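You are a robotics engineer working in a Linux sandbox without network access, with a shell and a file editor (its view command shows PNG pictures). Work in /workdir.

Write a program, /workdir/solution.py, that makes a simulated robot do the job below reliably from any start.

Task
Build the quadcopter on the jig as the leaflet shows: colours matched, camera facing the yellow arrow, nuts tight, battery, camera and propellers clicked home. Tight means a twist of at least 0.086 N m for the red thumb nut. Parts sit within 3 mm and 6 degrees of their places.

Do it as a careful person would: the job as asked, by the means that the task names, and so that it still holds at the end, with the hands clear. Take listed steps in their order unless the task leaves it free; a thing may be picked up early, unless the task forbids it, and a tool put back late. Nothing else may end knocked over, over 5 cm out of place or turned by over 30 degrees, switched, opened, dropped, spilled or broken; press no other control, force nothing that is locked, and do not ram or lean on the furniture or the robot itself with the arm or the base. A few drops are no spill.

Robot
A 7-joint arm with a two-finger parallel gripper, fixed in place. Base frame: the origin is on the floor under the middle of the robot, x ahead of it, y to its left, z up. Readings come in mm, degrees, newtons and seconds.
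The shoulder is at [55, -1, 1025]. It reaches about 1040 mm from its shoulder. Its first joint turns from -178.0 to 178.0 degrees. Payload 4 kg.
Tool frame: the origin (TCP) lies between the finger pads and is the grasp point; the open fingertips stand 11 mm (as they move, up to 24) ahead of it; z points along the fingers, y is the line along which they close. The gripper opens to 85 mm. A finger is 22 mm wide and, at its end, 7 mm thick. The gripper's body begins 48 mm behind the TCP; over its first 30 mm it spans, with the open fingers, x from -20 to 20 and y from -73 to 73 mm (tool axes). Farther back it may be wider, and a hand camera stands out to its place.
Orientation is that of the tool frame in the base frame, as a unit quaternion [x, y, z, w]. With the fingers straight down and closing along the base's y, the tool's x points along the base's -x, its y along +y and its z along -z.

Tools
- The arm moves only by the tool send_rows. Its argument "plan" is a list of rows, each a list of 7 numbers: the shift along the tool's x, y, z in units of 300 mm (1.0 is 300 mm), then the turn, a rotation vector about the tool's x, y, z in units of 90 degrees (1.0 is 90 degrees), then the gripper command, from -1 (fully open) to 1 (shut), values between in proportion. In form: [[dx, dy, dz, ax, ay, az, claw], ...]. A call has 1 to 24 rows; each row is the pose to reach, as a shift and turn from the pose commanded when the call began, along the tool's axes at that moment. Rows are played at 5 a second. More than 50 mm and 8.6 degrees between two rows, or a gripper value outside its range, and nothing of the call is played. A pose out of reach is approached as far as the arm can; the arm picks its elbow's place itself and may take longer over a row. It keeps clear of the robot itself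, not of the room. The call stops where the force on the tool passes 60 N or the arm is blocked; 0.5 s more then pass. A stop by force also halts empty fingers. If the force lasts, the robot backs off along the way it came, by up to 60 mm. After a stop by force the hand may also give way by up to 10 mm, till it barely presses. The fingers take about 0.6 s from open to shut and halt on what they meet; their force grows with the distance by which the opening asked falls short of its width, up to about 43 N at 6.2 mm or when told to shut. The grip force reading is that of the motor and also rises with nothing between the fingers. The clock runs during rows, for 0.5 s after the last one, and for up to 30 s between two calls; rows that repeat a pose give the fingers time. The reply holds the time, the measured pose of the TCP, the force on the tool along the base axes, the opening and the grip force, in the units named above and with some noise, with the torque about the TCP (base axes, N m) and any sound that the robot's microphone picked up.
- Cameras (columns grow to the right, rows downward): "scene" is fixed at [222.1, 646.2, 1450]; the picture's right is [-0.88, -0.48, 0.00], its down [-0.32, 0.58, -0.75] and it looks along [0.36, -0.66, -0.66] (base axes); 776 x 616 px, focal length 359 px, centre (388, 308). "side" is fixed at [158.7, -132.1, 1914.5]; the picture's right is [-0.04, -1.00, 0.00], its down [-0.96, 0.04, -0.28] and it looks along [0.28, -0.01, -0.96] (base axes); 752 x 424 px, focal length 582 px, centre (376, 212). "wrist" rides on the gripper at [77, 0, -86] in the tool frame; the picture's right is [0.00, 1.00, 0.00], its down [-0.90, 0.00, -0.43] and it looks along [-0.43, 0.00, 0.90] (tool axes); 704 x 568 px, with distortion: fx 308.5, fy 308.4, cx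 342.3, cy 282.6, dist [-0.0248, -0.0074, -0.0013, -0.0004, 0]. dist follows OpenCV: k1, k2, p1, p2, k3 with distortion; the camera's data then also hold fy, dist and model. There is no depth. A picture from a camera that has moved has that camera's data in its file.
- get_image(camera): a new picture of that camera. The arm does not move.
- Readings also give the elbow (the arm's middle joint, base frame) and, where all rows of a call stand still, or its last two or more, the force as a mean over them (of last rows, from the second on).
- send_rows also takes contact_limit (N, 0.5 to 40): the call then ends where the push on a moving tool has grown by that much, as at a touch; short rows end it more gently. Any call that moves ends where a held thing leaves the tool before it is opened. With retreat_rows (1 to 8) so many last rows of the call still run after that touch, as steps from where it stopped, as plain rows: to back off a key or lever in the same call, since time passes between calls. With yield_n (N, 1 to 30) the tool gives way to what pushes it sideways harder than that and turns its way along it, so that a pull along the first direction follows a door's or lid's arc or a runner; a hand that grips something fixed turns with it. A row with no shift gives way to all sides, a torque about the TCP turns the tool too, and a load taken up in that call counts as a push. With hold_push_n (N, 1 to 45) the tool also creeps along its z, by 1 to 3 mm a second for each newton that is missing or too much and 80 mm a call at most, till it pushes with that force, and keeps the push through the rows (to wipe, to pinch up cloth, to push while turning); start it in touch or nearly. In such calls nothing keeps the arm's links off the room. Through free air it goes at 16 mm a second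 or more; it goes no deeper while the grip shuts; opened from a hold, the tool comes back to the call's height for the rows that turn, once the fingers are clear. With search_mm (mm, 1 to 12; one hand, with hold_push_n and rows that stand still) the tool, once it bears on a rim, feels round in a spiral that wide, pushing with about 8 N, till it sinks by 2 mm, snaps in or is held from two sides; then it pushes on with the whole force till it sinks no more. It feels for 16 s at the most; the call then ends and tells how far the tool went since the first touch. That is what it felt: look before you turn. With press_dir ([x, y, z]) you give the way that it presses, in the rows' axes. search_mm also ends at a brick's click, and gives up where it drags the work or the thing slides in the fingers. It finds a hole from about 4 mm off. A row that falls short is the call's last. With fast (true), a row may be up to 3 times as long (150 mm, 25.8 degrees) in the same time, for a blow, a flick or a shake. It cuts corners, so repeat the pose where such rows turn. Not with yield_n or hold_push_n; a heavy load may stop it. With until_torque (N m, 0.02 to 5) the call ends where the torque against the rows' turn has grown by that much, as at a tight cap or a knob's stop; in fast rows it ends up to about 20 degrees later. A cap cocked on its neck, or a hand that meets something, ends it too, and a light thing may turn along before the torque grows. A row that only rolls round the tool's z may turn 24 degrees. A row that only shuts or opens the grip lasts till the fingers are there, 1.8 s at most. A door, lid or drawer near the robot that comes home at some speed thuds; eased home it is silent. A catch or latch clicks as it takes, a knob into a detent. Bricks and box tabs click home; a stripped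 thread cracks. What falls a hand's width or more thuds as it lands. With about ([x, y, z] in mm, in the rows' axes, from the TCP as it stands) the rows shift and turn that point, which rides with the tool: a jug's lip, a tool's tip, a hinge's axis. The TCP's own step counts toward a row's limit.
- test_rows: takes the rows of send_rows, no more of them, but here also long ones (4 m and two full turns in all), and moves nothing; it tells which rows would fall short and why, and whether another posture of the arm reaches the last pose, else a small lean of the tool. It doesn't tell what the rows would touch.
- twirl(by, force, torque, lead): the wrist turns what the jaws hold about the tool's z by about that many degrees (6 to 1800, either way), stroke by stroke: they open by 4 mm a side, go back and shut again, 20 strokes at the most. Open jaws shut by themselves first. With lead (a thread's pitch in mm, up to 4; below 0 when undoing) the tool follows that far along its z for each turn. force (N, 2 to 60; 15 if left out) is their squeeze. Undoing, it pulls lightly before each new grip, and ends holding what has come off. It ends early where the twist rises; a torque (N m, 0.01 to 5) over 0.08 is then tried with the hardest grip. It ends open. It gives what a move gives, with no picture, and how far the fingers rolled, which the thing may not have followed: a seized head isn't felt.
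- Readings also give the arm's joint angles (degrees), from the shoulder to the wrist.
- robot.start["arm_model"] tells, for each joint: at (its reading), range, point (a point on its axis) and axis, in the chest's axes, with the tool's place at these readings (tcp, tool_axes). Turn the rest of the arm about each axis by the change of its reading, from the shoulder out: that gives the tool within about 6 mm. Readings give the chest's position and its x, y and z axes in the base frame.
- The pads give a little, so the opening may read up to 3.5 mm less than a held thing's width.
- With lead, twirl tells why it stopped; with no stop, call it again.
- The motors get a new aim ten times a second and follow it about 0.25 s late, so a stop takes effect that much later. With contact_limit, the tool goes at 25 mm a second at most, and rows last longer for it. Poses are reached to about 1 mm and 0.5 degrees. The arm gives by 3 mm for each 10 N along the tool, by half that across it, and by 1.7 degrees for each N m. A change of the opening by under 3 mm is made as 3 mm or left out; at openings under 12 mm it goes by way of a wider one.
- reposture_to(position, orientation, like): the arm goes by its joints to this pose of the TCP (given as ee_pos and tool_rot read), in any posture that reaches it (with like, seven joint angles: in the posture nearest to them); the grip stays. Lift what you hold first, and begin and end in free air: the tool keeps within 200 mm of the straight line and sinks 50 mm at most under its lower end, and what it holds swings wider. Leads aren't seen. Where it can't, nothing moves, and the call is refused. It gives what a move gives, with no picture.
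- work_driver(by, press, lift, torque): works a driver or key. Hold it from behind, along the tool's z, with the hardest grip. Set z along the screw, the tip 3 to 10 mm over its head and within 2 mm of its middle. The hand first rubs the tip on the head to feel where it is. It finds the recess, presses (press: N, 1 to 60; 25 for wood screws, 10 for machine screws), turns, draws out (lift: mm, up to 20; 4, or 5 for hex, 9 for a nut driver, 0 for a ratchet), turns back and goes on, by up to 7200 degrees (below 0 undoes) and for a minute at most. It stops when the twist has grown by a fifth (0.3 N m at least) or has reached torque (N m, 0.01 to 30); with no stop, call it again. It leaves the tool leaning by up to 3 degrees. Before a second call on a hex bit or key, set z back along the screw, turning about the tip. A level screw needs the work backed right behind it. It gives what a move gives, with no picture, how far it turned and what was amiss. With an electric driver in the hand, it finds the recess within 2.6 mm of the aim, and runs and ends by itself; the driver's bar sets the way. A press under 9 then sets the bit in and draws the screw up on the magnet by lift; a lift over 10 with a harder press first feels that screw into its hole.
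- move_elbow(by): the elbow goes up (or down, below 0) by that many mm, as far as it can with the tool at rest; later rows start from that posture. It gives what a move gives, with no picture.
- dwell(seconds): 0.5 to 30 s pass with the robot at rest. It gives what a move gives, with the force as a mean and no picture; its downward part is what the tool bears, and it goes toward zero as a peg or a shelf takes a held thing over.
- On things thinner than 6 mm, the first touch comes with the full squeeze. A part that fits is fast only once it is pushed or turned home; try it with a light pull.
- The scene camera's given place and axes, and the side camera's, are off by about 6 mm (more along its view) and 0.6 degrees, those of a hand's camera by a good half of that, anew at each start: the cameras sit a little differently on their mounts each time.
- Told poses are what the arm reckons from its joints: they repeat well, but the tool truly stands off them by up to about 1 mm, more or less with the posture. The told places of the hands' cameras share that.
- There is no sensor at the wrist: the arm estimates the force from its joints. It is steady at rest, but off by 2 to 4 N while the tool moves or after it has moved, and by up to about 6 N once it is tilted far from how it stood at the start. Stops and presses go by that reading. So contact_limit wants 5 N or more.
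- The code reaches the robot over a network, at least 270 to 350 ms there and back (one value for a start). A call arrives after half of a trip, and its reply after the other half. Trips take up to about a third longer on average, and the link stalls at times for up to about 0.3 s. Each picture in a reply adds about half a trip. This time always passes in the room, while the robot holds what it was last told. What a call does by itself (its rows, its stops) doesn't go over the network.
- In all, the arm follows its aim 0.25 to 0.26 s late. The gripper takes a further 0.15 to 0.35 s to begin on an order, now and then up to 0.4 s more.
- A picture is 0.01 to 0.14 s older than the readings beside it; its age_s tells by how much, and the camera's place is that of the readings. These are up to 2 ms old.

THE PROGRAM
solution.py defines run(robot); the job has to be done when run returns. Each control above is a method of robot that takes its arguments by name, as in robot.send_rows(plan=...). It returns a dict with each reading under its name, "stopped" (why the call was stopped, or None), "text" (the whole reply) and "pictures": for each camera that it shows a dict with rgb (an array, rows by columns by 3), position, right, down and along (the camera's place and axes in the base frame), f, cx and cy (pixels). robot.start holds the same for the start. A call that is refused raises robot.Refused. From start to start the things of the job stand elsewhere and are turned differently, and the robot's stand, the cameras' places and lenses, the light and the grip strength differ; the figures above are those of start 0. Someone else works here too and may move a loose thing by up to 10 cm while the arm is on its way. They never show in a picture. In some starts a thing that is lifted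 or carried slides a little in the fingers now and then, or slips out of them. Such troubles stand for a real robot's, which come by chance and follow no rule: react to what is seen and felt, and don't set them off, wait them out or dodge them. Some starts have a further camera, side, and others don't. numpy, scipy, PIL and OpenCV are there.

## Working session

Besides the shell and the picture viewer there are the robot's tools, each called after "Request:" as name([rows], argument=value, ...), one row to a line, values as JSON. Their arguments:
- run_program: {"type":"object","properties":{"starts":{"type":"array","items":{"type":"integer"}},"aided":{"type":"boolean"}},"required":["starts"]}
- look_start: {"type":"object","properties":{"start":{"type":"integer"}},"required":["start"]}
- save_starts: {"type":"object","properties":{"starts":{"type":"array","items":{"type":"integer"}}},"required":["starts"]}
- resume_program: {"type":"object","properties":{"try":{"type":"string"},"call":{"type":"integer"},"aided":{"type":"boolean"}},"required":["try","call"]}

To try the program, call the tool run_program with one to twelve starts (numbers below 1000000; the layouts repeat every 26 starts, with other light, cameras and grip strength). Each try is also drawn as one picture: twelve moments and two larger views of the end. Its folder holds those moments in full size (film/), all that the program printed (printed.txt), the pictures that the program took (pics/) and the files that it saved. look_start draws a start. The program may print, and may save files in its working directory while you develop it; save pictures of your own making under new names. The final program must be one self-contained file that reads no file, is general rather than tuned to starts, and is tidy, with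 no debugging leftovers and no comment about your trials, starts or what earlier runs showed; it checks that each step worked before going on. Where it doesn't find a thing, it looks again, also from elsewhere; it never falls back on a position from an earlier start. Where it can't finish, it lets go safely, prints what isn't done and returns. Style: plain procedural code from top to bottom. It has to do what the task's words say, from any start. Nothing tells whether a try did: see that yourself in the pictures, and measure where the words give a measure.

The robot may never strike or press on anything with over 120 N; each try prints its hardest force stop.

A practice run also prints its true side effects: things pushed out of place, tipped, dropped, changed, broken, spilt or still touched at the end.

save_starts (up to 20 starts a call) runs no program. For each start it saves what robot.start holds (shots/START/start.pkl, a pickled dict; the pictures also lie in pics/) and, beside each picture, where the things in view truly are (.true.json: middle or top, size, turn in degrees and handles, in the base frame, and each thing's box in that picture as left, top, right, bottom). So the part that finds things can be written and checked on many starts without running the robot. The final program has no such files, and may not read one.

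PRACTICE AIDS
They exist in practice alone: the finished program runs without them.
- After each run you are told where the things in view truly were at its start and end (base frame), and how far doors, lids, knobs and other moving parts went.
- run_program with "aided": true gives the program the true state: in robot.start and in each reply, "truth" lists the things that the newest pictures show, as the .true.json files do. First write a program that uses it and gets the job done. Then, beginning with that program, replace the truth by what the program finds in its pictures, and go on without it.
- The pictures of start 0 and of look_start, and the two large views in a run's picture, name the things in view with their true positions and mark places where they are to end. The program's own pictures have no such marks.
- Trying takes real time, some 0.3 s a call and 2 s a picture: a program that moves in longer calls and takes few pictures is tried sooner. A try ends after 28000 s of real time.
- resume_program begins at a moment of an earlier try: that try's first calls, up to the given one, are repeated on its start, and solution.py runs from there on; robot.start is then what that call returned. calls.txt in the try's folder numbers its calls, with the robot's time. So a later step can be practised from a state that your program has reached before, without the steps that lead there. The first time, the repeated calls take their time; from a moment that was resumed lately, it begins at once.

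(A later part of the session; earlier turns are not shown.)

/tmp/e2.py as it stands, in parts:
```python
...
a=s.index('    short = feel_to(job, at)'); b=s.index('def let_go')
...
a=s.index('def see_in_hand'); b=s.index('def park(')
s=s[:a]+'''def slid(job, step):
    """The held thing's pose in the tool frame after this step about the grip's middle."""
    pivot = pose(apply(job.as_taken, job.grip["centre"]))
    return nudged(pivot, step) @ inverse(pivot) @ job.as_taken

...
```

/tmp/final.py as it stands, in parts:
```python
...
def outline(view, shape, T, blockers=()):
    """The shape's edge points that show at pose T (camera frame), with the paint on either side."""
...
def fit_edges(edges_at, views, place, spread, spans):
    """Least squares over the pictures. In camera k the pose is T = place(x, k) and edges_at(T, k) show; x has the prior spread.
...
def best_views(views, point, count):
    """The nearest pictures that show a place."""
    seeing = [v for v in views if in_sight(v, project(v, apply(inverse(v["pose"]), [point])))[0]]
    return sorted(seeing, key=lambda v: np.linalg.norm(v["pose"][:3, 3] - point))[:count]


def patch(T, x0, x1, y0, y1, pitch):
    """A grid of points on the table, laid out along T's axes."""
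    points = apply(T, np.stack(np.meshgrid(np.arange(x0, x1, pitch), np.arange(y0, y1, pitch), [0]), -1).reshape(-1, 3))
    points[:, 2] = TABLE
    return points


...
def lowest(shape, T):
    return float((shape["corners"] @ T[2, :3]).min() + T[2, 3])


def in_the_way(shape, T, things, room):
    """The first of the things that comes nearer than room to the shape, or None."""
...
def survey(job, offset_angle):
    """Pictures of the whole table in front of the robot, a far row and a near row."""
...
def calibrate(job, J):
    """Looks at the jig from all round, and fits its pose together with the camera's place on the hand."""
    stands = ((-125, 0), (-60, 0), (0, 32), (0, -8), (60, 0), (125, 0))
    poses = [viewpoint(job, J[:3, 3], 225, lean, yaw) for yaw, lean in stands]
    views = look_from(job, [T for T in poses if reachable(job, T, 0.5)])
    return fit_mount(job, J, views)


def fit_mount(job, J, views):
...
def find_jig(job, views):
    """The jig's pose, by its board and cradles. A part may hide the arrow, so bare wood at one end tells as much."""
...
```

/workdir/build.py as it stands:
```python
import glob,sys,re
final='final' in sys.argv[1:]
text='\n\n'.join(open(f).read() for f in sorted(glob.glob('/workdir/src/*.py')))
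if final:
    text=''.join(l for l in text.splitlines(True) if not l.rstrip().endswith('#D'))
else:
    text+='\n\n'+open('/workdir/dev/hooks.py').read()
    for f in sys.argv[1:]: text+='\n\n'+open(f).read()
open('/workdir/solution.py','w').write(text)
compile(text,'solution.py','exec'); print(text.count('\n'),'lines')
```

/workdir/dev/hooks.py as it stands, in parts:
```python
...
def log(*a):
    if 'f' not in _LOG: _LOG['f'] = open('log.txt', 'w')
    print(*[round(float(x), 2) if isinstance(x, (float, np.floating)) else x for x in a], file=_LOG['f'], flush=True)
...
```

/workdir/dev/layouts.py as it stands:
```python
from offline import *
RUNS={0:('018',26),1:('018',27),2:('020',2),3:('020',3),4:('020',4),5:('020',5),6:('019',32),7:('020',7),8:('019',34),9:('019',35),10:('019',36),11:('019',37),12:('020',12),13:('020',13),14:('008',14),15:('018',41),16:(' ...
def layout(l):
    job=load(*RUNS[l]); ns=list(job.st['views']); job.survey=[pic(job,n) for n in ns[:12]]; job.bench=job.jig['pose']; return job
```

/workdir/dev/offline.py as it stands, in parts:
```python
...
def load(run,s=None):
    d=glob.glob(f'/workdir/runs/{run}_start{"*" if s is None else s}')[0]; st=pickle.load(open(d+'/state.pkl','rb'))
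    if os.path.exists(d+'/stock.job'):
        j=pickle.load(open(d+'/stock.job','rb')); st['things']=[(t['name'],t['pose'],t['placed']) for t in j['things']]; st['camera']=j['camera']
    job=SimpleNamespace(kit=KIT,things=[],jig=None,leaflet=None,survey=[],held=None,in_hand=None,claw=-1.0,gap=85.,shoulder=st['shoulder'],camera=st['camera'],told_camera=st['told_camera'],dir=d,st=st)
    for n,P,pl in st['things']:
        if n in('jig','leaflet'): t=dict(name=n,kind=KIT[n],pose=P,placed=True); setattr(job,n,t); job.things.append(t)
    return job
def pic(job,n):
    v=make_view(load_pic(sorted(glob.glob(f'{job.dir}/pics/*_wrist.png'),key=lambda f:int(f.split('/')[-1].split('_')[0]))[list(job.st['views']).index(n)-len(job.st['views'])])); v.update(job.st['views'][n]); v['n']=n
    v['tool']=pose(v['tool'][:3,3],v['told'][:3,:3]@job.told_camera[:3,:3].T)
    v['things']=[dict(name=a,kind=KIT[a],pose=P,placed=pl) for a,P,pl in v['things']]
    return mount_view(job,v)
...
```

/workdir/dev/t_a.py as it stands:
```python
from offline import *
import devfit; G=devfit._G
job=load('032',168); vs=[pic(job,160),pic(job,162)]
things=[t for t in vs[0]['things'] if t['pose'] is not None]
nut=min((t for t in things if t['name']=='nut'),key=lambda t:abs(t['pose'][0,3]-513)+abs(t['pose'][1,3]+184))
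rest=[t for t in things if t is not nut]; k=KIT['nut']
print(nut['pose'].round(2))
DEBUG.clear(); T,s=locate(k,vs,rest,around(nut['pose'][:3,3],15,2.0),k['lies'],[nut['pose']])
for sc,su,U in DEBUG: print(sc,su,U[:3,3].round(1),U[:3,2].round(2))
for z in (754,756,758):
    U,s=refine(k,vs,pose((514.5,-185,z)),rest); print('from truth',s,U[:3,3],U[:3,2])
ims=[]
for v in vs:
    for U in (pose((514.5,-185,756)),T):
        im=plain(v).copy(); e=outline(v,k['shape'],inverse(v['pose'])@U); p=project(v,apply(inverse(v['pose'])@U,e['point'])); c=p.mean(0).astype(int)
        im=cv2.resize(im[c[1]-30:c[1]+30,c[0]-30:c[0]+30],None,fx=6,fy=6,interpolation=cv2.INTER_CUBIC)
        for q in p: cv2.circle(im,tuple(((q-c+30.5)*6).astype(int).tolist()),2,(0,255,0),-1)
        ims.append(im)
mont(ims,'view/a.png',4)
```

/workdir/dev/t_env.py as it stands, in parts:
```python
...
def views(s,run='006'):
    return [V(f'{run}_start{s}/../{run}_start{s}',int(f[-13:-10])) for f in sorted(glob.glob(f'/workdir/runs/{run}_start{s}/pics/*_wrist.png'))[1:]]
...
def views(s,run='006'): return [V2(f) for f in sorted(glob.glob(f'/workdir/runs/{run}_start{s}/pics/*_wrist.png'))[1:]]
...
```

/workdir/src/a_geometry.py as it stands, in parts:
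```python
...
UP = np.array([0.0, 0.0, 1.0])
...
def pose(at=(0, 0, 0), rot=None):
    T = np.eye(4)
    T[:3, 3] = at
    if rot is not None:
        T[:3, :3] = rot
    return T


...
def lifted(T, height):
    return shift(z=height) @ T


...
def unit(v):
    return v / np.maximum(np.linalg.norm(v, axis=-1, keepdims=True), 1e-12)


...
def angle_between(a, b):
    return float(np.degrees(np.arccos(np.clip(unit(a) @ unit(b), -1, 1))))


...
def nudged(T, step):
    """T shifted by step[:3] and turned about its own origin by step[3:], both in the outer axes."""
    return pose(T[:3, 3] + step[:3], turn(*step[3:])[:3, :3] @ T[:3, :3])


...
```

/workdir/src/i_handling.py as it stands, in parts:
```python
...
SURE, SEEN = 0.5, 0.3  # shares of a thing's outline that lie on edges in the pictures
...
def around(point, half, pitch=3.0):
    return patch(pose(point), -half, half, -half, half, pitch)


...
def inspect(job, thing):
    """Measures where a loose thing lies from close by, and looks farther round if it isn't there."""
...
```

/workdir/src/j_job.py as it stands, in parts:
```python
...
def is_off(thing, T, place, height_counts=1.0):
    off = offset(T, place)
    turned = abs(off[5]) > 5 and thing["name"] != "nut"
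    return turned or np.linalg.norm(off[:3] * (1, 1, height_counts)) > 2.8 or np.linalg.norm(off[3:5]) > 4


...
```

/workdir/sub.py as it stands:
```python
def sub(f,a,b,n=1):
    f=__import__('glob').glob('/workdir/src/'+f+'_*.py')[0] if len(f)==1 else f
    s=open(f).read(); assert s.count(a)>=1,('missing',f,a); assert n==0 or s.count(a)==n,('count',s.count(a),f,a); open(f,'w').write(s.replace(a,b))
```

```bash
cd /workdir && sed -n 100,170p src/a_geometry.py; cat src/f_motion.py; cat sub.py
```

```text
    """A round solid from (radius, height) pairs."""
    a = np.arange(sides) * 2 * np.pi / sides
    return solid([(x + r * np.cos(t), y + r * np.sin(t), z) for r, z in profile for t in a], paint)


def rod(radius, z0, z1, paint, x=0.0, y=0.0, sides=16):
    return lathe([(radius, z0), (radius, z1)], paint, x, y, sides)


def rounded(half_x, half_y, radius):
    a = np.radians([0, 30, 60, 90])
    return [(sx * (half_x - radius + radius * np.cos(t)), sy * (half_y - radius + radius * np.sin(t)))
            for sx in (-1, 1) for sy in (-1, 1) for t in a]


def moved(T, solids):
    return [(apply(T, corners), paint) for corners, paint in solids]


def make_shape(solids, spacing=2.0):
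    """Face planes of every solid, and points along every edge with the two faces that meet there."""
    all_planes, edges = [], []
    for index, (corners, _) in enumerate(solids):
        hull = ConvexHull(corners)
        planes = hull.equations[np.unique(hull.equations.round(5) + 0.0, axis=0, return_index=True)[1]]
        all_planes.append(planes)
        for i, triangle in enumerate(hull.simplices):
            for k, j in enumerate(hull.neighbors[i]):
                n1, n2 = hull.equations[i, :3], hull.equations[j, :3]
                if j > i and n1 @ n2 < 0.9999:
                    a, b = corners[np.delete(triangle, k)]
                    length = np.linalg.norm(b - a)
                    count = max(1, round(length / spacing))
                    for share in (np.arange(count) + 0.5) / count:
                        edges.append(np.r_[a + (b - a) * share, (b - a) / length, n1, n2, index])
    edges = np.array(edges)
    corners = np.vstack([c for c, _ in solids])
    return {"solids": solids, "paint": np.array([p for _, p in solids]), "corners": corners,
            "planes": np.vstack(all_planes), "first": np.cumsum([0] + [len(p) for p in all_planes[:-1]]),
            "point": edges[:, 0:3], "tangent": edges[:, 3:6], "n1": edges[:, 6:9], "n2": edges[:, 9:12],
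            "rim": np.vstack([edges[:, 0:3], corners]), "box": np.array([corners.min(axis=0), corners.max(axis=0)]),
            "radius": float(np.linalg.norm(corners, axis=1).max())}


def cast(shape, origin, rays):
    """First hit of each ray: distance in ray lengths (inf for none), solid and face normal."""
    planes, first = shape["planes"], shape["first"]
    height = planes[:, :3] @ origin + planes[:, 3]
    slope = rays @ planes[:, :3].T
    slope[np.abs(slope) < 1e-12] = 1e-12
    t = -height / slope
    entering = np.where(slope < 0, t, -np.inf)
    enter = np.maximum.reduceat(entering, first, axis=1)
    leave = np.minimum.reduceat(np.where(slope > 0, t, np.inf), first, axis=1)
    enter = np.where((enter < leave) & (enter > 0), enter, np.inf)
    which = enter.argmin(axis=1)
    reach = enter[np.arange(len(rays)), which]
    return reach, which, planes[(entering == reach[:, None]).argmax(axis=1), :3]


def clearance(shape, points):
    """How far each point lies outside the shape, at least (below zero: inside)."""
    height = points @ shape["planes"][:, :3].T + shape["planes"][:, 3]
    return np.maximum.reduceat(height, shape["first"], axis=1).min(axis=1)
# ---------------------------------------------------------------- reach and room

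UPPER_ARM, FOREARM, WRIST_TO_TCP = 420.8, 314.4, 309.5
OPEN = 85.0
HOVER = 40.0


def wrapped(angle):
    return (angle + 180) % 360 - 180


def lean_of(T):
    return float(np.degrees(np.arccos(np.clip(-T[2, 2], -1, 1))))


def joints_for(job, T):
    """Joint angles with the elbow straight up, for the nearest reach there is; and the wrist's distance."""
    wrist = T[:3, 3] - WRIST_TO_TCP * T[:3, 2] - job.shoulder
    span = np.linalg.norm(wrist)
    inner = np.degrees(np.arccos(np.clip([(UPPER_ARM ** 2 + FOREARM ** 2 - span ** 2) / (2 * UPPER_ARM * FOREARM),
                                          (UPPER_ARM ** 2 + span ** 2 - FOREARM ** 2) / (2 * UPPER_ARM * span)], -1, 1)))
    swing, lift, elbow = heading(wrist), np.degrees(np.arccos(wrist[2] / span)) - inner[1], 180 - inner[0]
    hand = (turn(z=swing) @ turn(y=lift + elbow))[:3, :3].T @ T[:3, :3]
    twist = wrapped(2 * heading(hand[:2, 2])) / 2
    hand = turn(z=-twist)[:3, :3] @ hand
    bend, roll = heading(hand[[2, 0], 2]), heading(hand[1, [1, 0]])
    return np.array([swing, lift, 0, elbow, -twist, bend, wrapped(180 - roll)]), span


def tool_for(job, joints):
    swing, lift, _, elbow, twist, bend, roll = joints
    return (pose(job.shoulder) @ turn(z=swing) @ turn(y=lift) @ shift(z=UPPER_ARM) @ turn(y=elbow) @ shift(z=FOREARM)
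            @ turn(z=-twist) @ turn(y=bend) @ shift(z=WRIST_TO_TCP) @ turn(z=180 - roll))


def reachable(job, T, spare=1.0):
    joints, span = joints_for(job, T)
    return 244 + 4 * spare < span < 731 - 7 * spare and abs(joints[5]) < 115 - 5 * spare and abs(joints[6]) < 172 - 17 * spare


def distance(shape, T, other, U, limit):
    """The least distance between two shapes, counted up to limit."""
    least = limit
    if np.linalg.norm((T - U)[:3, 3]) < shape["radius"] + other["radius"] + limit:
        for a, b, relative in ((shape, other, inverse(U) @ T), (other, shape, inverse(T) @ U)):
            low, high = b["box"] + [[-limit], [limit]]
            middle, half = apply(relative, a["box"].mean(axis=0)), np.abs(relative[:3, :3]) @ (a["box"][1] - a["box"][0]) / 2
            if (middle - half > high).any() or (middle + half < low).any():
                return limit
            points = apply(relative, a["rim"])
            points = points[((points > low) & (points < high)).all(axis=1)]
            if len(points):
                least = min(least, clearance(b, points).min())
    return least


def lowest(shape, T):
    return float((shape["corners"] @ T[2, :3]).min() + T[2, 3])


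def in_the_way(shape, T, things, room):
    """The first of the things that comes nearer than room to the shape, or None."""
    for thing in things:
        need = room + thing["kind"].get("berth", 0)
        if distance(shape, T, thing["kind"]["shape"], thing["pose"], max(need, 0.1)) < need:
            return thing
    return None


def moving_shapes(job, T):
    shapes = [(hand_shape(round(job.gap)), T)]
    return shapes + [(job.held["kind"]["shape"], T @ job.in_hand)] if job.held else shapes


def others(job, *but):
    return [t for t in job.things if t["pose"] is not None and not any(t is b for b in but)]


# ---------------------------------------------------------------- moving

def take_in(job, reply):
    job.reply, job.gap = reply, float(np.clip(reply["finger_gap"], 0, OPEN))
    job.tool = pose(reply["ee_pos"], Rotation.from_quat(reply["tool_rot"]).as_matrix())
    heard = reply.get("heard", "")
    job.clicked = (job.clicked or "snap" in heard or "click" in heard) and "pop" not in heard
    if job.jig and (job.held or reply.get("stopped")) and apart(job.tool, job.jig["pose"])[0] < 190:
        job.stirred = True
    log_reply(job, reply)  #D
    return reply


def line(A, B, step=40.0, turn_step=7.0):
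    length, angle = apart(A, B)
    count = int(np.ceil(max(length / step, angle / turn_step, 1)))
    return [between(A, B, (i + 1) / count) for i in range(count)]


def rows_for(job, path):
    steps = [inverse(job.aim) @ T for T in path]
    return [np.r_[S[:3, 3] / 300, rotvec(S) / 90, job.claw].tolist() for S in steps]


def check_hold(job):
    """Raises where the fingers have lost their load, which then counts as dropped right below."""
    if job.held and (job.gap < job.grip["gap"] - 4 or job.reply["gripper_force"] < 10):
        if take_in(job, job.robot.dwell(seconds=1.0))["finger_gap"] < 2.5:
            thing, T = job.held, job.tool @ job.in_hand
            thing["pose"], thing["dropped"] = shift(z=TABLE - lowest(thing["kind"]["shape"], T)) @ T, True
            job.held = None
            raise RuntimeError(f"the {thing['name']} slipped out of the fingers")


def play(job, path, **options):
    """Runs through the poses. Returns False where the arm stopped on the way."""
    for first in range(0, len(path), 18):
        part = path[first:first + 18]
        reply = take_in(job, job.robot.send_rows(plan=rows_for(job, part), **options))
        arrived = not reply["stopped"] and apart(job.tool, part[-1])[0] < 8 and apart(job.tool, part[-1])[1] < 4
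        job.aim = between(part[-1], job.tool, 0.3) if arrived else job.tool
        check_hold(job)
        if not arrived:
            return False
    return True


def move(job, goal):
    for _ in range(2):
        if play(job, line(job.aim, goal)):
            return
        if job.reply["stopped"]:
            break
    raise RuntimeError(f"the arm stopped on its way: {job.reply['stopped']}")


def feel_to(job, goal, force=6.0):
    """Goes slowly, and stops at a touch. Returns how far short of the goal the tool is."""
    start = job.aim
    play(job, line(start, goal, 4.0), contact_limit=force)
    return float((goal - job.tool)[:3, 3] @ unit((goal - start)[:3, 3]))


def press(job, force, path=(), **options):
    """Pushes straight down with this force, on the spot or along a path."""
    rows = rows_for(job, path or [job.aim] * 10)
    take_in(job, job.robot.send_rows(plan=rows, hold_push_n=force, press_dir=(-job.aim[2, :3]).tolist(), **options))
    job.aim = job.tool


def ease_off(job, left=4.0):
    """Lowers the arm's push on whatever it bears on to what may be left, in steps too small to turn it into a pull."""
    for _ in range(8):
        job.aim, push = job.tool, job.reply["contact_force"][2]
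        if push > left:
            take_in(job, job.robot.send_rows(plan=rows_for(job, [lifted(job.aim, 0.3 * (push - left) + 1)] * 3)))
    job.aim = job.tool


def draw_back(job):
    """Takes the fingers out along the tool. Some of a push may still be in the commanded pose, so the aim is taken anew."""
    ease_off(job)
    play(job, line(job.aim, job.aim @ shift(z=-HOVER)))
    job.aim = job.tool


def set_gap(job, gap):
    job.claw = float(np.clip(1 - 2 * gap / OPEN, -1, 1))
    take_in(job, job.robot.send_rows(plan=[[0, 0, 0, 0, 0, 0, job.claw]]))


def sweep(job, A, B):
    """Poses along the straight line, with the hand turning the way that the last joint allows."""
    ends = []
    for T in (A, B):
        tilt = unit(np.cross(-UP, T[:3, 2])) * lean_of(T)
        joints = job.reply["joint angles"] if apart(T, job.tool)[1] < 1 and T is A else joints_for(job, T)[0]
        near = joints[0] + joints[6] - joints[4] * np.cos(np.radians(joints[5]))
        ends.append(np.r_[T[:3, 3], tilt, near + wrapped(heading((turn(*-tilt) @ T)[:3, 0]) - near)])
    change = ends[1] - ends[0]
    count = int(np.ceil(max(np.linalg.norm(change[:3]) / 40, (np.linalg.norm(change[3:6]) + abs(change[6])) / 7.5, 1)))
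    return [pose(x[:3]) @ turn(*x[3:6]) @ turn(z=x[6]) @ turn(x=180) for x in np.linspace(*ends, count + 1)[1:]]


def swing(job, A, B):
    """Poses along the way on which all joints turn evenly."""
    first, last = joints_for(job, A)[0], joints_for(job, B)[0]
    count = int(np.ceil(np.abs(last - first).max() / 5))
    stops = [A] + [tool_for(job, joints) for joints in np.linspace(first, last, count + 1)[1:-1]] + [B]
    return [T for U, V in zip(stops, stops[1:]) for T in line(U, V, 45.0, 8.0)]


def raised(job, T, floor):
    """T drawn back along the tool until the hand and its load are above floor."""
    rise = floor - min(lowest(shape, U) for shape, U in moving_shapes(job, T))
    return T @ shift(z=max(rise, 0) / T[2, 2])


def midway(job, bearing, height):
    """The upright tool over the near part of the table."""
    return pose(job.shoulder * (1, 1, 0)) @ turn(z=bearing) @ shift(440, 0, TABLE + height) @ turn(x=180)


def route(job, goal):
    """A low way to the goal that is clear of all known things and doesn't flip the wrist, if need be by the middle of the table."""
    obstacles = others(job, job.held)
    for room in (12, 3, -1):
        for floor in TABLE + np.array([45, 60, 80, 120, 180, 280]):
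            start, end = raised(job, job.aim, floor), raised(job, goal, floor)
            middle = raised(job, midway(job, heading(unit(start[:3, 3] - job.shoulder) + unit(end[:3, 3] - job.shoulder)), 0), floor)
            for way, stops in itertools.product((sweep, swing), ([start, end], [start, middle, end])):
                across = [T for A, B in zip(stops, stops[1:]) for T in way(job, A, B)]
                path = line(job.aim, start) + across + line(end, goal)
                joints = np.array([joints_for(job, T)[0] for T in [start] + across])
                flips = (np.abs(np.diff(joints[:, 5])) > 25).any()
                fine = (T for A, B in zip([start] + across, across) for T in line(A, B, 15.0, 8.0))
                if not flips and all(reachable(job, T, 0) for T in path[2:]) and not any(
                        lowest(shape, U) < floor - 15 or in_the_way(shape, U, obstacles, room)
                        for T in fine for shape, U in moving_shapes(job, T)):
                    return path
    return None


def unwind(job):
    """Takes the hand high over the table, and the arm back to its usual posture."""
    start, home = raised(job, job.aim, TABLE + 60), midway(job, heading(job.aim[:3, 3] - job.shoulder), 300)
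    if not play(job, line(job.aim, start) + line(start, pose(home[:3, 3], start[:3, :3]))):
        play(job, line(job.aim, lifted(job.aim, max(home[2, 3] - job.aim[2, 3], 0))))
    take_in(job, job.robot.reposture_to(position=home[:3, 3].tolist(), orientation=Rotation.from_matrix(home[:3, :3]).as_quat().tolist(),
                                        like=joints_for(job, home)[0].tolist()))
    job.aim = job.tool
    check_hold(job)


def elbow_up_along(job, path):
    """Runs through the poses and keeps the elbow up. Returns False where the joints don't allow the way."""
    for first in range(0, len(path), 18):
        arrived = play(job, path[first:first + 18])
        if job.reply["stopped"]:
            raise RuntimeError(f"the arm stopped on its way: {job.reply['stopped']}")
        if abs(job.reply["joint angles"][2]) > 25:
            take_in(job, job.robot.move_elbow(by=150))
        if not arrived:
            return False
    return True


def travel(job, goal):
    for stalls in range(3):
        joints = np.abs(job.reply["joint angles"])
        path = route(job, goal) if joints[2] < 70 and joints[4] < 110 and stalls < 2 else None
        if path is None:
            unwind(job)
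            path = route(job, goal)
        if path is None:
            break
        if elbow_up_along(job, path):
            return
    raise RuntimeError("no free way")
def sub(f,a,b,n=1):
    f=__import__('glob').glob('/workdir/src/'+f+'_*.py')[0] if len(f)==1 else f
    s=open(f).read(); assert s.count(a)>=1,('missing',f,a); assert n==0 or s.count(a)==n,('count',s.count(a),f,a); open(f,'w').write(s.replace(a,b))
```

```bash
cd /workdir && cp -r src dev/src_032 && python - <<'EOF'
from sub import sub
sub('b','''    pictures = [[(68, 15), (129, 15), (129, 76), (68, 76)], [(-145, 27), (-84, 9), (-58, 57), (-118, 76)],
                [(-203, 93), (98, 93), (98, 160), (-203, 160)]]
''','''    pictures = [[(68, 15), (129, 15), (129, 76), (68, 76)], [(-145, 27), (-84, 9), (-58, 57), (-118, 76)]]
''')
sub('b','The leaning sheet with its tan pictures;','The leaning sheet with its two lowest pictures;')
sub('g','''def calibrate(job, J):
    """Looks at the jig from all round, and fits its pose together with the camera's place on the hand."""
''','''def calibrate(job, J, far_views):
    """Looks at the jig from all round, and fits its pose together with the camera's place on the hand."""
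''')
sub('g','''    return fit_mount(job, J, views)
''','''    return fit_mount(job, J, views + best_views(far_views, J[:3, 3], 4))
''')
sub('g','calibrate(job, find_jig(job, views))','calibrate(job, find_jig(job, views), views)')
sub('g','clicked=False, stirred=False,','clicked=False, stirred=False, lost=False,')
sub('e','''    """The pose near T that fits the pictures' edges, and the share of its outline that they bear out."""
''','''    """The pose near T that fits the pictures' edges, and the share of its outline that they bear out.

    The arm's own errors may set the first two pictures a little apart, across the line between them."""
''')
sub('e','''    x, support = fit_edges(lambda U, k: outline(views[k], shape, U, blockers[k]), views,
                           lambda x, k: cameras[k] @ nudged(T, x), spread, spans)
    return nudged(T, x), support
''','''    rays = [(view["pose"] - T)[:3, 3] for view in views[:2]]
    errors = np.outer((0.5, -0.5, 0), unit(np.cross(rays[0], rays[-1])) if rays else UP)
    x, support = fit_edges(lambda U, k: outline(views[k], shape, U, blockers[k]), views,
                           lambda x, k: cameras[k] @ pose(x[6] * errors[k]) @ nudged(T, x[:6]), (*spread, 0.4), spans)
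    return nudged(T, x[:6]), support
''')
sub('e','''        merit = support * min(score + 0.3, 0.75) * (1 - min(0.015 * afloat ** 2, 0.15))
''','''        sunk = in_the_way(kind["shape"], T, [other for other in others if other["name"] == "jig"], -3.5)
        merit = support * min(score + 0.3, 0.75) * (0.5 if sunk else 1 - min(0.015 * afloat ** 2, 0.15))
''')
sub('i','''    """Finds all loose parts in the pictures of the whole table."""
    area = patch(job.bench, -590, 590, -360, 215, 3.5)
    loose = [thing for thing in job.things if not thing["placed"]]
''','''    """Finds all loose parts in the pictures of the whole table, and goes to look at those that show only faintly."""
    area = patch(job.bench, -590, 590, -360, 215, 3.5)
    loose, faint = [thing for thing in job.things if not thing["placed"]], []
''')
sub('i','''        if support > SEEN:
            thing["pose"] = T


def next_part(job, name):
    """The loose part of this kind that lies nearest to the jig. Looks over the table again if none is known."""
''','''        if support > SEEN:
            thing["pose"] = T
        elif support:
            faint.append((thing, T))
    for thing, T in faint:
        thing["pose"] = T
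        try:
            inspect(job, thing)
        except (RuntimeError, job.robot.Refused) as trouble:
            print("Looking closer:", trouble)
    job.lost = False


def next_part(job, name):
    """The loose part of this kind that lies nearest to the jig. Looks over the table again if none is known, or any was lost."""
''')
sub('i','''        if known:
            return min(''','''        if known and not job.lost:
            return min(''')
sub('i','''    thing["pose"] = None
    raise RuntimeError(f"the {thing['name']} isn't where it was")''','''    thing["pose"], job.lost = None, True
    raise RuntimeError(f"the {thing['name']} isn't where it was")''')
sub('j','''not is_off(thing, T, error @ base["pose"] @ seat)
''','''not is_off(thing, T, error @ base["pose"] @ seat, 0.6 if thing["placed"] else 1.0)
''')
EOF
grep -n "fit_pose(\|refine(\|settle(" src/*.py | cut -c1-170; python dev/t_a.py; sed -n 1,40p src/b_shapes.py | grep -n "def jig_solids" -A16
```

```text
src/e_finding.py:95:def fit_pose(kind, views, T, spread, spans, others=()):
src/e_finding.py:132:def refine(kind, views, T, others, spans=(7, 4, 2, 2)):
src/e_finding.py:134:    T, support = fit_pose(kind, views, T, (3, 3, 3, 4, 4, 4), spans, others)
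src/e_finding.py:137:        level, level_support = fit_pose(kind, views, level, (2, 2, 2, 0.01, 0.01, 3), (3, 2, 2), others)
src/e_finding.py:143:def settle(kind, views, T, others, heights):
src/e_finding.py:149:    return fit_pose(kind, views, lifted(level, rise), (1, 1, 0.005, 0.01, 0.01, 1), (4, 2, 2), others)[0]
src/e_finding.py:157:        T, support = refine(kind, near, T, others)
src/g_looking.py:90:    J, _ = fit_pose(kind, near, found[0][1], (9, 9, 0.1, 0.01, 0.01, 4), (8, 5, 3))
src/g_looking.py:103:    return fit_pose(kind, best_views(views, found[0][1][:3, 3], 3), found[0][1], (9, 9, 0.1, 0.01, 0.01, 4), (12, 8, 5, 3))[0]
src/i_handling.py:29:    return refine(thing["kind"], views, T @ turn(y=max(range(0, 360, 90), key=print_on)), rest)[0]
src/i_handling.py:71:            T, support = refine(other["kind"], seeing, other["pose"], others(job, other))
src/i_handling.py:109:    T, _ = refine(kind, thing["views"] + [view], thing["pose"], rest, (3, 2, 2))
src/i_handling.py:110:    T = settle(kind, thing["views"] + [view], T, rest, kind["heights"][:1 if thing["dropped"] else None])
src/i_handling.py:111:    here, support = fit_pose(kind, [view], T, (1, 1, 0.005, 0.01, 0.01, 1), (5, 3, 2), rest)
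src/j_job.py:17:        T, support = fit_pose(thing["kind"], [view], error @ thing["pose"], (0.4, 0.4, 0.02, 0.005, 0.005, 0.02), (5, 3, 2),
src/j_job.py:104:    T, support = fit_pose(job.jig["kind"], views, job.jig["pose"], (1, 1, 0.02, 0.005, 0.005, 0.05), (6, 4, 2, 2), others(job, job.jig))
src/j_job.py:111:    T, support = fit_pose(thing["kind"], views, error @ thing["pose"], (1, 1, 0.02, 0.005, 0.005, 0.5), (6, 4, 2, 2), others(job, thing))
src/j_job.py:132:    T, support = refine(thing["kind"], views, error @ thing["pose"], others(job, thing))
[[   1.     -0.      0.02  512.8 ]
 [   0.      1.     -0.01 -184.11]
 [  -0.02    0.01    1.    756.09]
 [   0.      0.      0.      1.  ]]
0.89 0.54 [ 514.6 -185.1  757.8] [0. 0. 1.]
0.88 0.58 [ 515.7 -185.2  756.8] [-0. -0.  1.]
0.9 0.49 [ 514.9 -185.6  758.6] [ 0. -0. -1.]
0.85 0.34 [ 515.7 -186.   760.3] [ 0.2   0.98 -0.  ]
0.87 0.3 [ 515.3 -186.2  759.3] [ 0.51  0.86 -0.  ]
0.87 0.4 [ 515.6 -183.5  759.1] [-0.77 -0.64 -0.  ]
0.78 0.6 [ 514.8 -187.1  750.6] [ 0. -0.  1.]
0.64 0.3 [ 512.9 -188.8  748.7] [-0.  0. -1.]
0.55 0.33 [ 514.8 -179.9  747.9] [-0.  0. -1.]
0.6 0.54 [ 514.7 -181.1  746.7] [ 0. -0.  1.]
from truth 0.5730337078651685 [ 515.8  -185.27  756.67] [-0.  0.  1.]
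from truth 0.5730337078651685 [ 515.8  -185.23  756.83] [-0.  0.  1.]
from truth 0.5730337078651685 [ 515.82 -185.23  756.87] [-0.  0.  1.]
```

View /workdir/view/a.png

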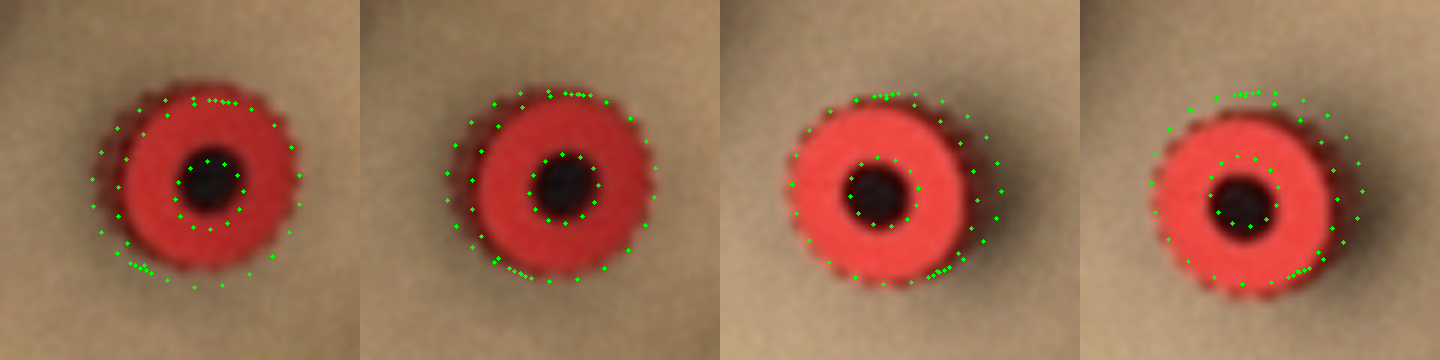

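```bash
cd /workdir && grep -n "def jig_solids" -A22 src/b_shapes.py; grep -n "def nut_solids" -A6 src/b_shapes.py
```

```text
79:def jig_solids(colours):
80-    solids = [block(-119, 119, -119, 119, -9.7, 0, "wood"), block(-12.5, 12.5, -66, 66, 0, 10, "grey"),
81-              prism(ARROW, 0, 0.1, "yellow")]
82-    solids += [rod(2, 10, 17, "steel", 0, y, 8) for y in (-57, 57)]
83-    for a, colour in zip(CORNERS, colours):
84-        solids += moved(turn(z=a), [rod(7, 0, 10, "grey", STUD_RADIUS), block(110.5, 129.5, -18.8, 18.8, 0, 13.3, colour)])
85-        for side in (0, 180):
86-            solids += moved(turn(z=a) @ shift(120) @ turn(z=side), [guide(9.5, 15.7, 13.3, 16.5, 20.1, colour)])
87-    return solids
88-
89-
90-def leaflet_solids():
91-    """The leaning sheet with its two lowest pictures; the origin is the middle of its lower edge."""
92-    pictures = [[(68, 15), (129, 15), (129, 76), (68, 76)], [(-145, 27), (-84, 9), (-58, 57), (-118, 76)]]
93-    sheet = solid([(x, y, z) for x in (-211, 211) for y, z in ((0, 0), (150, 260), (190, 0))], "paper")
94-    return [sheet] + moved(turn(x=60), [prism(outline, 0, 0.5, "wood") for outline in pictures])
95-
96-
97-def tip_reach(gap):
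98-    """How far the fingertips stand ahead of the TCP."""
99-    return np.sqrt(57.5 ** 2 - (gap / 2 - 5.7) ** 2) - 33.7
100-
101-
58:def nut_solids():
59-    return [rod(5.1, -7, -2, "red"), rod(8.7, -2.3, 7, "red", sides=20),
60-            rod(3.3, 6, 7.05, "dark", sides=12), rod(2.7, -7.05, -6, "dark", sides=12)]
61-
62-
63-def battery_solids():
64-    body = solid([(x, y, z) for x, z in rounded(14.7, 13, 2) for y in (-30.4, 30.4)], "blue")
```

```bash
cd /workdir && python - <<'EOF'
from sub import sub
sub('e','(*spread, 0.4)','(*spread, 1.0)')
sub('e','''in_the_way(kind["shape"], T, [other for other in others if other["name"] == "jig"], -3.5)''','''in_the_way(kind["shape"], lifted(T, 3), [other for other in others if other["name"] == "jig"], -1.5)''')
EOF
python dev/t_a.py
cat > dev/t_f.py <<'EOF'
from offline import *
import devfit,sys,time; G=devfit._G; G['log']=lambda *a:None
from multiprocessing import Pool
OLD=dict(G); exec(compile(open('/workdir/dev/src_032/e_finding.py').read(),'old','exec'),OLD)
def one(a):
    run,s=a; job=load(run,s); L=open(job.dir+'/log.txt').read().split('\n'); last=[]; out=[]; seen=set()
    for l in L:
        m=re.match(r'   pic (\d+)',l)
        if m: last.append(int(m.group(1)))
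        m=re.match(r'inspect ([a-z ]+) ([\d.]+) .*?array\(\[[^\]]*\]\), array\(\[([^\]]*)\]',l)
        if not m: continue
        name=m.group(1); P=np.array([float(x) for x in m.group(3).split(',')])
        if (name,*(P[:2]//20)) in seen: continue
        seen.add((name,*(P[:2]//20)))
        vs=[pic(job,n) for n in last[-2:]]; things=[t for t in vs[0]['things'] if t['pose'] is not None]
        th=min((t for t in things if t['name']==name and not t['placed']),key=lambda t:np.linalg.norm(t['pose'][:3,3]-P)); rest=[t for t in things if t is not th]; k=th['kind']
        lies=k['lies'][:None if name in('camera','nut') else 1]; r=[]
        for loc in (OLD['locate'],locate):
            t0=time.time(); T,su=loc(k,vs,rest,around(th['pose'][:3,3],15,2.0),lies,[th['pose']]); r.append((T,su,time.time()-t0))
        (A,sa,ta),(B,sb,tb)=r
        out.append(f"{s} {name:17s} {sa:.2f} -> {sb:.2f}  z {lowest(k['shape'],A)-740:5.1f} -> {lowest(k['shape'],B)-740:5.1f} d {np.linalg.norm((A-B)[:2,3]):4.1f} tilt {angle_between(A[:3,2],B[:3,2]):4.1f} t {ta:.1f} {tb:.1f}")
    return out
with Pool(2) as p:
    for o in p.imap(one,[(a.split(':')[0],int(a.split(':')[1])) for a in sys.argv[1:]]): print('\n'.join(o),flush=True)
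EOF
OMP_NUM_THREADS=1 timeout 570 python dev/t_f.py 032:168 031:175 032:164 031:171
```

```text
[[   1.     -0.      0.02  512.8 ]
 [   0.      1.     -0.01 -184.11]
 [  -0.02    0.01    1.    756.09]
 [   0.      0.      0.      1.  ]]
0.9 0.84 [ 515.2 -185.   757. ] [ 0. -0.  1.]
0.9 0.83 [ 515.2 -185.   756.9] [0. 0. 1.]
0.92 0.66 [ 515.  -185.3  760. ] [-0.  0. -1.]
0.85 0.4 [ 514.9 -186.1  759.3] [ 0.19  0.98 -0.02]
0.8 0.41 [ 514.8 -185.5  760.4] [0.51 0.86 0.  ]
0.8 0.41 [ 516.2 -184.2  760. ] [-0.76 -0.65 -0.  ]
0.74 0.54 [ 514.4 -187.5  749.3] [ 0. -0.  1.]
0.64 0.3 [ 512.8 -188.8  748.4] [-0.  0. -1.]
0.57 0.33 [ 514.9 -179.9  746.7] [-0.01  0.02 -1.  ]
0.61 0.54 [ 514.8 -181.1  746.8] [ 0. -0.  1.]
from truth 0.8426966292134831 [ 515.25 -184.97  756.91] [0. 0. 1.]
from truth 0.8314606741573034 [ 515.25 -184.98  756.92] [0. 0. 1.]
from truth 0.8426966292134831 [ 515.25 -184.97  756.94] [0. 0. 1.]
168 plate             0.81 -> 0.81  z  -0.1 ->   0.2 d  0.1 tilt  0.4 t 1.0 0.9
168 green arm         0.56 -> 0.91  z   0.3 ->   0.3 d  0.8 tilt  0.0 t 0.1 0.1
168 orange arm        0.79 -> 0.92  z   0.7 ->   0.3 d  0.5 tilt  0.0 t 0.1 0.1
168 green arm         0.85 -> 0.92  z  -0.3 ->  -0.2 d  0.3 tilt  0.0 t 0.1 0.1
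168 orange arm        0.92 -> 0.93  z  -0.2 ->  -0.3 d  0.1 tilt  0.0 t 0.1 0.1
168 nut               0.54 -> 0.84  z  -0.4 ->   9.9 d  3.9 tilt  0.0 t 0.5 0.5
168 deck              0.44 -> 0.68  z  17.0 ->  16.7 d  0.6 tilt  0.0 t 1.7 1.8multiprocessing.pool.RemoteTraceback: 
"""
Traceback (most recent call last):
  File "/workdir/dev/t_f.py", line 21, in one
    out.append(f"{s} {name:17s} {sa:.2f} -> {sb:.2f}  z {lowest(k['shape'],A)-740:5.1f} -> {lowest(k['shape'],B)-740:5.1f} d {np.linalg.norm((A-B)[:2,3]):4.1f} tilt {angle_between(A[:3,2],B[:3,2]):4.1f} t {ta:.1f} {tb:.1f}")
                                                         ~~~~~~^^^^^^^^^^^^^^
  File "/workdir/src/f_motion.py", line 58, in lowest
    return float((shape["corners"] @ T[2, :3]).min() + T[2, 3])
                                     ~^^^^^^^
TypeError: 'NoneType' object is not subscriptable
"""

The above exception was the direct cause of the following exception:

Traceback (most recent call last):
  File "/workdir/dev/t_f.py", line 24, in <module>
    for o in p.imap(one,[(a.split(':')[0],int(a.split(':')[1])) for a in sys.argv[1:]]): print('\n'.join(o),flush=True)
             ~~~~~~^^^^^^^^^^^^^^^^^^^^^^^^^^^^^^^^^^^^^^^^^^^^^^^^^^^^^^^^^^^^^^^^^^^^
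TypeError: 'NoneType' object is not subscriptable
```

```bash
cd /workdir && sed -i 's/        (A,sa,ta),(B,sb,tb)=r/        (A,sa,ta),(B,sb,tb)=r\n        if A is None or B is None: out.append(f"{s} {name} {sa} {sb}"); continue/' dev/t_f.py && OMP_NUM_THREADS=1 timeout 575 python dev/t_f.py $(ls -d runs/03[12]_start* | sed 's/runs.//;s/_start/:/') > /tmp/tf.txt 2>&1; wc -l /tmp/tf.txt; python - <<'EOF'
import re,numpy as np
rows=[];odd=[]
for l in open('/tmp/tf.txt'):
    m=re.match(r'(\d+) (.{17}) ([\d.]+) -> ([\d.]+)  z +(\S+) -> +(\S+) d +(\S+) tilt +(\S+)',l)
    if not m: print(l.rstrip()); continue
    a,b,z0,z1,d,t=map(float,m.groups()[2:]); rows.append((a,b))
    if b<a-0.03 or abs(z0-z1)>1 or d>1 or t>3 or b<0.62: print(l.rstrip())
print(np.mean(rows,0),len(rows))
EOF
```

```text
424 /tmp/tf.txt
156 plate             0.59 -> 0.59  z   9.8 ->   9.6 d  0.0 tilt  0.1 t 0.8 0.9
156 battery           0.81 -> 0.84  z   0.4 ->  -0.6 d  0.7 tilt  4.5 t 0.8 0.5
159 orange arm        0.74 -> 0.82  z   1.2 ->   0.1 d  0.7 tilt  0.0 t 0.8 1.0
160 orange arm        0.08 -> 0.08  z   1.3 ->   0.6 d  1.0 tilt  0.0 t 0.1 0.1
160 orange propeller  0.89 -> 0.93  z  16.2 ->  18.5 d  0.3 tilt  0.0 t 0.3 0.3
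167 orange propeller  0.63 -> 0.92  z  10.4 ->  20.3 d  1.1 tilt  0.0 t 0.3 0.3
169 orange arm        0.79 -> 0.92  z   2.6 ->  -0.2 d  0.3 tilt  0.0 t 0.1 0.1
169 orange arm 0.0 0.0
169 deck              0.06 -> 0.03  z  -1.8 ->   0.9 d  1.8 tilt  0.0 t 0.2 0.2
171 green arm         0.80 -> 0.95  z  -2.5 ->  -0.2 d  0.2 tilt  0.0 t 0.1 0.1
171 orange arm        0.75 -> 0.90  z  -2.3 ->  -0.1 d  0.2 tilt  0.0 t 0.1 0.1
171 nut               0.53 -> 0.59  z   0.0 ->  -0.2 d  0.1 tilt  2.7 t 0.4 0.4
173 nut               0.93 -> 0.88  z  -1.1 ->  -1.1 d  0.1 tilt  1.5 t 0.6 0.4
173 nut               0.88 -> 0.81  z  -0.5 ->  -0.6 d  0.1 tilt  0.0 t 0.4 0.4
175 green arm         0.81 -> 0.93  z  -2.3 ->   0.1 d  0.4 tilt  0.0 t 0.2 0.1
175 orange arm        0.62 -> 0.85  z  -3.6 ->  -0.2 d  1.1 tilt  0.0 t 0.2 0.1
175 deck 0.0 0.0
175 battery           0.67 -> 0.83  z  -0.2 ->  -1.2 d  1.3 tilt  5.4 t 0.6 0.8
175 green propeller   0.82 -> 0.87  z  17.7 ->  19.4 d  0.2 tilt  0.0 t 0.4 0.6
175 orange propeller  0.88 -> 0.92  z  17.0 ->  19.2 d  0.2 tilt  0.0 t 0.6 0.3
175 green propeller   0.84 -> 0.90  z  18.1 ->  19.9 d  0.2 tilt  0.0 t 0.3 0.4
175 orange propeller  0.90 -> 0.91  z  17.5 ->  19.4 d  0.2 tilt  0.0 t 0.3 0.3
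176 green arm         0.79 -> 0.88  z   1.3 ->  -0.3 d  0.5 tilt  0.0 t 0.1 0.1
176 orange arm        0.66 -> 0.67  z  -1.6 ->  -0.4 d  0.0 tilt  1.1 t 0.2 0.2
176 orange arm        0.33 -> 0.33  z   0.7 ->   0.7 d  0.0 tilt  0.0 t 0.1 0.1
176 orange propeller  0.85 -> 0.91  z  21.0 ->  19.8 d  0.2 tilt  0.0 t 0.4 0.4
177 nut 0.0 0.0
177 nut               0.98 -> 0.97  z   0.7 ->  -0.7 d  1.0 tilt  0.0 t 0.5 0.4
177 battery 0.0 0.0
177 camera            0.89 -> 0.85  z   0.1 ->   0.1 d  0.0 tilt  0.0 t 1.2 1.2
177 orange propeller  0.86 -> 0.93  z  15.5 ->  18.3 d  0.4 tilt  0.0 t 0.4 0.4
179 nut               0.84 -> 0.80  z   8.0 ->   8.0 d  0.1 tilt  0.0 t 0.4 0.4
179 orange arm        0.56 -> 0.79  z  -6.6 ->   0.2 d  0.8 tilt  0.0 t 0.1 0.1
180 nut 0.0 0.0
180 battery           0.82 -> 0.78  z  -0.0 ->   0.8 d  0.1 tilt  0.0 t 0.5 0.4
180 camera            0.18 -> 0.18  z  -1.4 ->  -1.6 d  0.1 tilt  0.7 t 0.1 0.0
157 orange propeller  0.85 -> 0.93  z  22.2 ->  19.9 d  0.2 tilt  0.0 t 0.3 0.3
158 green arm         0.71 -> 0.83  z  -3.2 ->   0.6 d  0.5 tilt  2.1 t 0.1 0.1
158 nut 0.0 0.0
158 nut 0.0 0.0
158 nut 0.0 0.0
158 orange propeller  0.92 -> 0.94  z  17.8 ->  19.5 d  0.2 tilt  0.0 t 0.3 0.3
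158 orange propeller  0.91 -> 0.92  z  19.0 ->  20.2 d  0.3 tilt  0.0 t 0.3 0.2
161 plate             0.48 -> 0.48  z   0.1 ->   0.1 d  0.0 tilt  0.0 t 0.5 0.5
161 deck              0.59 -> 0.61  z  17.5 ->  17.6 d  0.0 tilt  0.0 t 1.3 1.2
162 nut 0.0 0.0
162 nut               0.55 -> 0.60  z   7.9 ->   7.4 d  0.1 tilt  2.7 t 0.4 0.3
162 green propeller   0.90 -> 0.91  z  18.5 ->  19.8 d  0.1 tilt  0.0 t 0.3 0.4
162 orange propeller  0.84 -> 0.96  z  15.9 ->  19.1 d  0.3 tilt  0.0 t 0.3 0.3
162 green propeller   0.90 -> 0.92  z  18.4 ->  19.8 d  0.2 tilt  0.0 t 0.3 0.3
163 orange propeller  0.92 -> 0.92  z  18.3 ->  19.5 d  0.2 tilt  0.0 t 0.3 0.3
165 green arm         0.89 -> 0.90  z   1.5 ->   0.4 d  0.2 tilt  0.0 t 0.2 0.1
165 orange propeller  0.94 -> 0.94  z  17.8 ->  19.0 d  0.2 tilt  0.0 t 0.3 0.3
166 green arm         0.79 -> 0.91  z  -3.1 ->   0.1 d  0.4 tilt  1.7 t 0.1 0.1
166 orange arm        0.74 -> 0.78  z  -1.6 ->  -0.0 d  0.3 tilt  0.0 t 0.1 0.1
166 orange arm        0.06 -> 0.05  z  -0.5 ->   0.4 d  0.6 tilt  0.0 t 0.1 0.1
166 camera            0.80 -> 0.76  z  -0.5 ->  -0.8 d  0.1 tilt  1.8 t 0.9 0.9
168 nut               0.54 -> 0.84  z  -0.4 ->   9.9 d  3.9 tilt  0.0 t 0.5 0.4
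174 green arm         0.46 -> 0.46  z  -0.3 ->  -0.3 d  0.0 tilt  0.0 t 0.1 0.1
174 nut               0.97 -> 0.91  z  -0.5 ->  -1.6 d  0.3 tilt  0.0 t 0.4 0.4
[0.82874699 0.85520482] 415
```

```bash
cd /workdir
python build.py && python dev/smoke.py; cat dev/smoke.py; sed -n 1,80p dev/dry.py
```

```text
1885 lines
smoke ok
# smoke.py: solution.py must get as far as its first call on the robot
import os,pickle,runpy,tempfile
os.chdir(tempfile.mkdtemp())
class Reached(BaseException): pass
class Robot:
    Refused=type('Refused',(Exception,),{})
    start=pickle.load(open('/workdir/shots/0/start.pkl','rb'))
    def send_rows(self,**k): raise Reached
try: runpy.run_path('/workdir/solution.py')['run'](Robot())
except Reached: print('smoke ok')
# dry.py MODE seeds [layouts] : kinematic dry run of the planner. MODE plain | moved | dropped
from layouts import *
import devfit, collections
G=devfit._G; mode=sys.argv[1]; seeds=eval(sys.argv[2]); Ls=[int(x) for x in sys.argv[3:] if x.isdigit()] or range(26); verbose='v' in sys.argv
if not verbose: G['log']=lambda *a: None
G['truth_of']=lambda *a: ''
CAN=make_shape([rod(28,0,90,'dark')],4.0)
def play_(job,path,**o):
    for T in path:
        q=joints_for(job,T)[0]; job.bend=min(job.bend,q[5])
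        for c in job.cans: job.near=min(job.near,distance(hand_shape(round(job.gap)),T,CAN,c,30))
        job.leaf=min(job.leaf,distance(hand_shape(round(job.gap)),T,job.leaflet['kind']['shape'],job.leaflet['pose'],30))
    job.aim=job.tool=path[-1]; job.reply={'joint angles':q,'contact_force':[0,0,0],'stopped':None}; return True
def set_gap_(job,g): job.gap=min(g,85) if g else job.gap
def inspect_(job,t):
    if not look_at(job,t['pose'][:3,3],175+t['kind']['shape']['radius']/3): raise RuntimeError('no viewpoint '+t['name'])
    t['views']=best_views(job.survey,t['pose'][:3,3],2)
def pick_(job,t,grip):
    at=t['pose']@askew(grip)['tool']; t['misses']+=1; t['tried'].append(at); travel(job,at@shift(z=-HOVER)); job.gap=grip['open']; play_(job,line(job.aim,at)); job.gap=grip['gap']
    job.held,job.grip,job.in_hand=t,grip,inverse(grip['tool']); t['misses']=0; job.picks.append((t['name'],round(lean_of(at)),round(apart(grip['skew'],UPRIGHT)[1]))); play_(job,line(job.aim,lifted(job.aim,30)))
def let_(job,gap):
    job.held['pose']=job.tool@job.in_hand; job.held=None; job.gap=min(gap,85); play_(job,line(job.aim,job.aim@shift(z=-HOVER)))
def feel_(job,goal,f=0): play_(job,line(job.aim,goal)); job.asides+=['SLIDE']*(f==12.0); return 0
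def put_(job,goal,gap=0):
    t=job.held; travel(job,lifted(goal@inverse(job.in_hand),25)); play_(job,[goal@inverse(job.in_hand)]); let_(job,job.grip['open']); t['pose']=levelled(t['kind'],t['pose'])[0]; t['pose']=lifted(t['pose'],TABLE-lowest(t['kind']['shape'],t['pose'])); job.asides.append(t['name'])
def lower_(job,base,seat):
    travel(job,lifted(base['pose']@seat@inverse(job.in_hand),job.held['kind']['entry']+12)); play_(job,[base['pose']@seat@inverse(job.in_hand)]); job.clicked=bool(job.held['kind']['proud'])
def screw_(job,goal): let_(job,28); return True
def sits_(job,t,base,seat,*a): t['pose']=base['pose']@seat; look_at(job,t['pose'][:3,3]); return True
def recover_(job,h):
    if job.held: job.held=None
def unwind_(job): job.trouble['unwind']+=1; play_(job,[midway(job,heading(job.aim[:3,3]-job.shoulder),300)])
def print_(*a):
    if verbose: print(*a)
    job.trouble[' '.join(map(str,a[1:]))]+=1
G.update(feel_to=feel_,play=play_,set_gap=set_gap_,look=lambda job:1,inspect=inspect_,pick_up=pick_,let_go=let_,put_down=put_,lower_onto=lower_,press=lambda job,f,path=(),**o:(job.asides.append("SLIDE"),play_(job,path)) if path else 0,click_home=lambda job,g:let_(job,job.grip["open"]) or True,in_views=lambda *a:UPRIGHT,follow=lambda *a:1,screw_home=screw_,sits=sits_,recover=recover_,check_work=lambda job:0,print=print_,unwind=unwind_)
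for l in Ls:
  base=layout(l); st=base.st
  first=st['things'] if os.path.exists(base.dir+'/stock.job') or l==14 else next(v['things'] for v in st['views'].values() if len(v['things'])>3)
  if l==14: first=[(n,P,0) for n,P in pickle.load(open('dev/things_14.pkl','rb'))]
  for seed in seeds:
    job=SimpleNamespace(**vars(base)); job.things=[base.jig,base.leaflet]; job.robot=SimpleNamespace(Refused=RuntimeError); job.clicked=False; job.chance=np.random.default_rng(0); job.marks=1
    job.things+=[dict(name=n,kind=KIT[n],pose=P,placed=False,dropped=False,tried=[],views=[],misses=0,**{'upside down':False}) for n,P,_ in first if n not in('jig','leaflet')]
    rng=np.random.default_rng(seed*100+l); J=job.jig['pose']
    for t in job.things[2:]:
        if t['pose'] is None: print(l,'missing',t['name']); continue
        t['pose']=settle(t['kind'],[],t['pose'],[],t['kind']['heights'])
        if mode!='plain' and rng.random()<0.5:
            for _ in range(50):
                a=rng.uniform(0,6.28); p=t['pose'][:3,3]+100*rng.random()**.5*np.array([np.cos(a),np.sin(a),0]); p[2]=TABLE
                lie=levelled(t['kind'],t['pose'])[1] if mode=='moved' else t['kind']['lies'][rng.integers(len(t["kind"]["lies"]))*('prop' not in t['name'])]
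                T=pose(p)@turn(z=rng.uniform(0,360))@lie['pose']; b=apply(inverse(J),p)
                if np.linalg.norm((p-job.shoulder)[:2])<840 and b[1]<185 and abs(b[0])<570 and not in_the_way(t['kind']['shape'],T,others(job,t),2): t['pose']=T; break
    job.cans=[J@shift(x,-400,-9.7) for x in(452,-465)]; job.near=job.leaf=30; job.bend=90; job.picks=[]; job.asides=[]; job.trouble=collections.Counter()
    play_(job,[job.survey[-1]['tool']]); t0=time.time(); res='ok'
    try: build(job)
    except LookupError as e:
        res='FAIL '+str(e); n=str(e).split('the ')[1].split(" can")[0] if 'the ' in str(e) else ''
        for t in others(job):
            if t['name']==n and not t['placed']: res+=' %s r%d up%s'%(apply(inverse(J),t['pose'][:3,3]).round(),np.linalg.norm((t['pose'][:3,3]-job.shoulder)[:2]),t['pose'][:3,2].round(1))
    if res!='ok' or mode=='plain' or job.near<10 or verbose: print(l,seed,res,'%ds'%(time.time()-t0),'can %d leaf %d bend %d'%(job.near,job.leaf,job.bend),'aside',[a[:8] for a in job.asides],dict(job.trouble) or '',flush=True)
```

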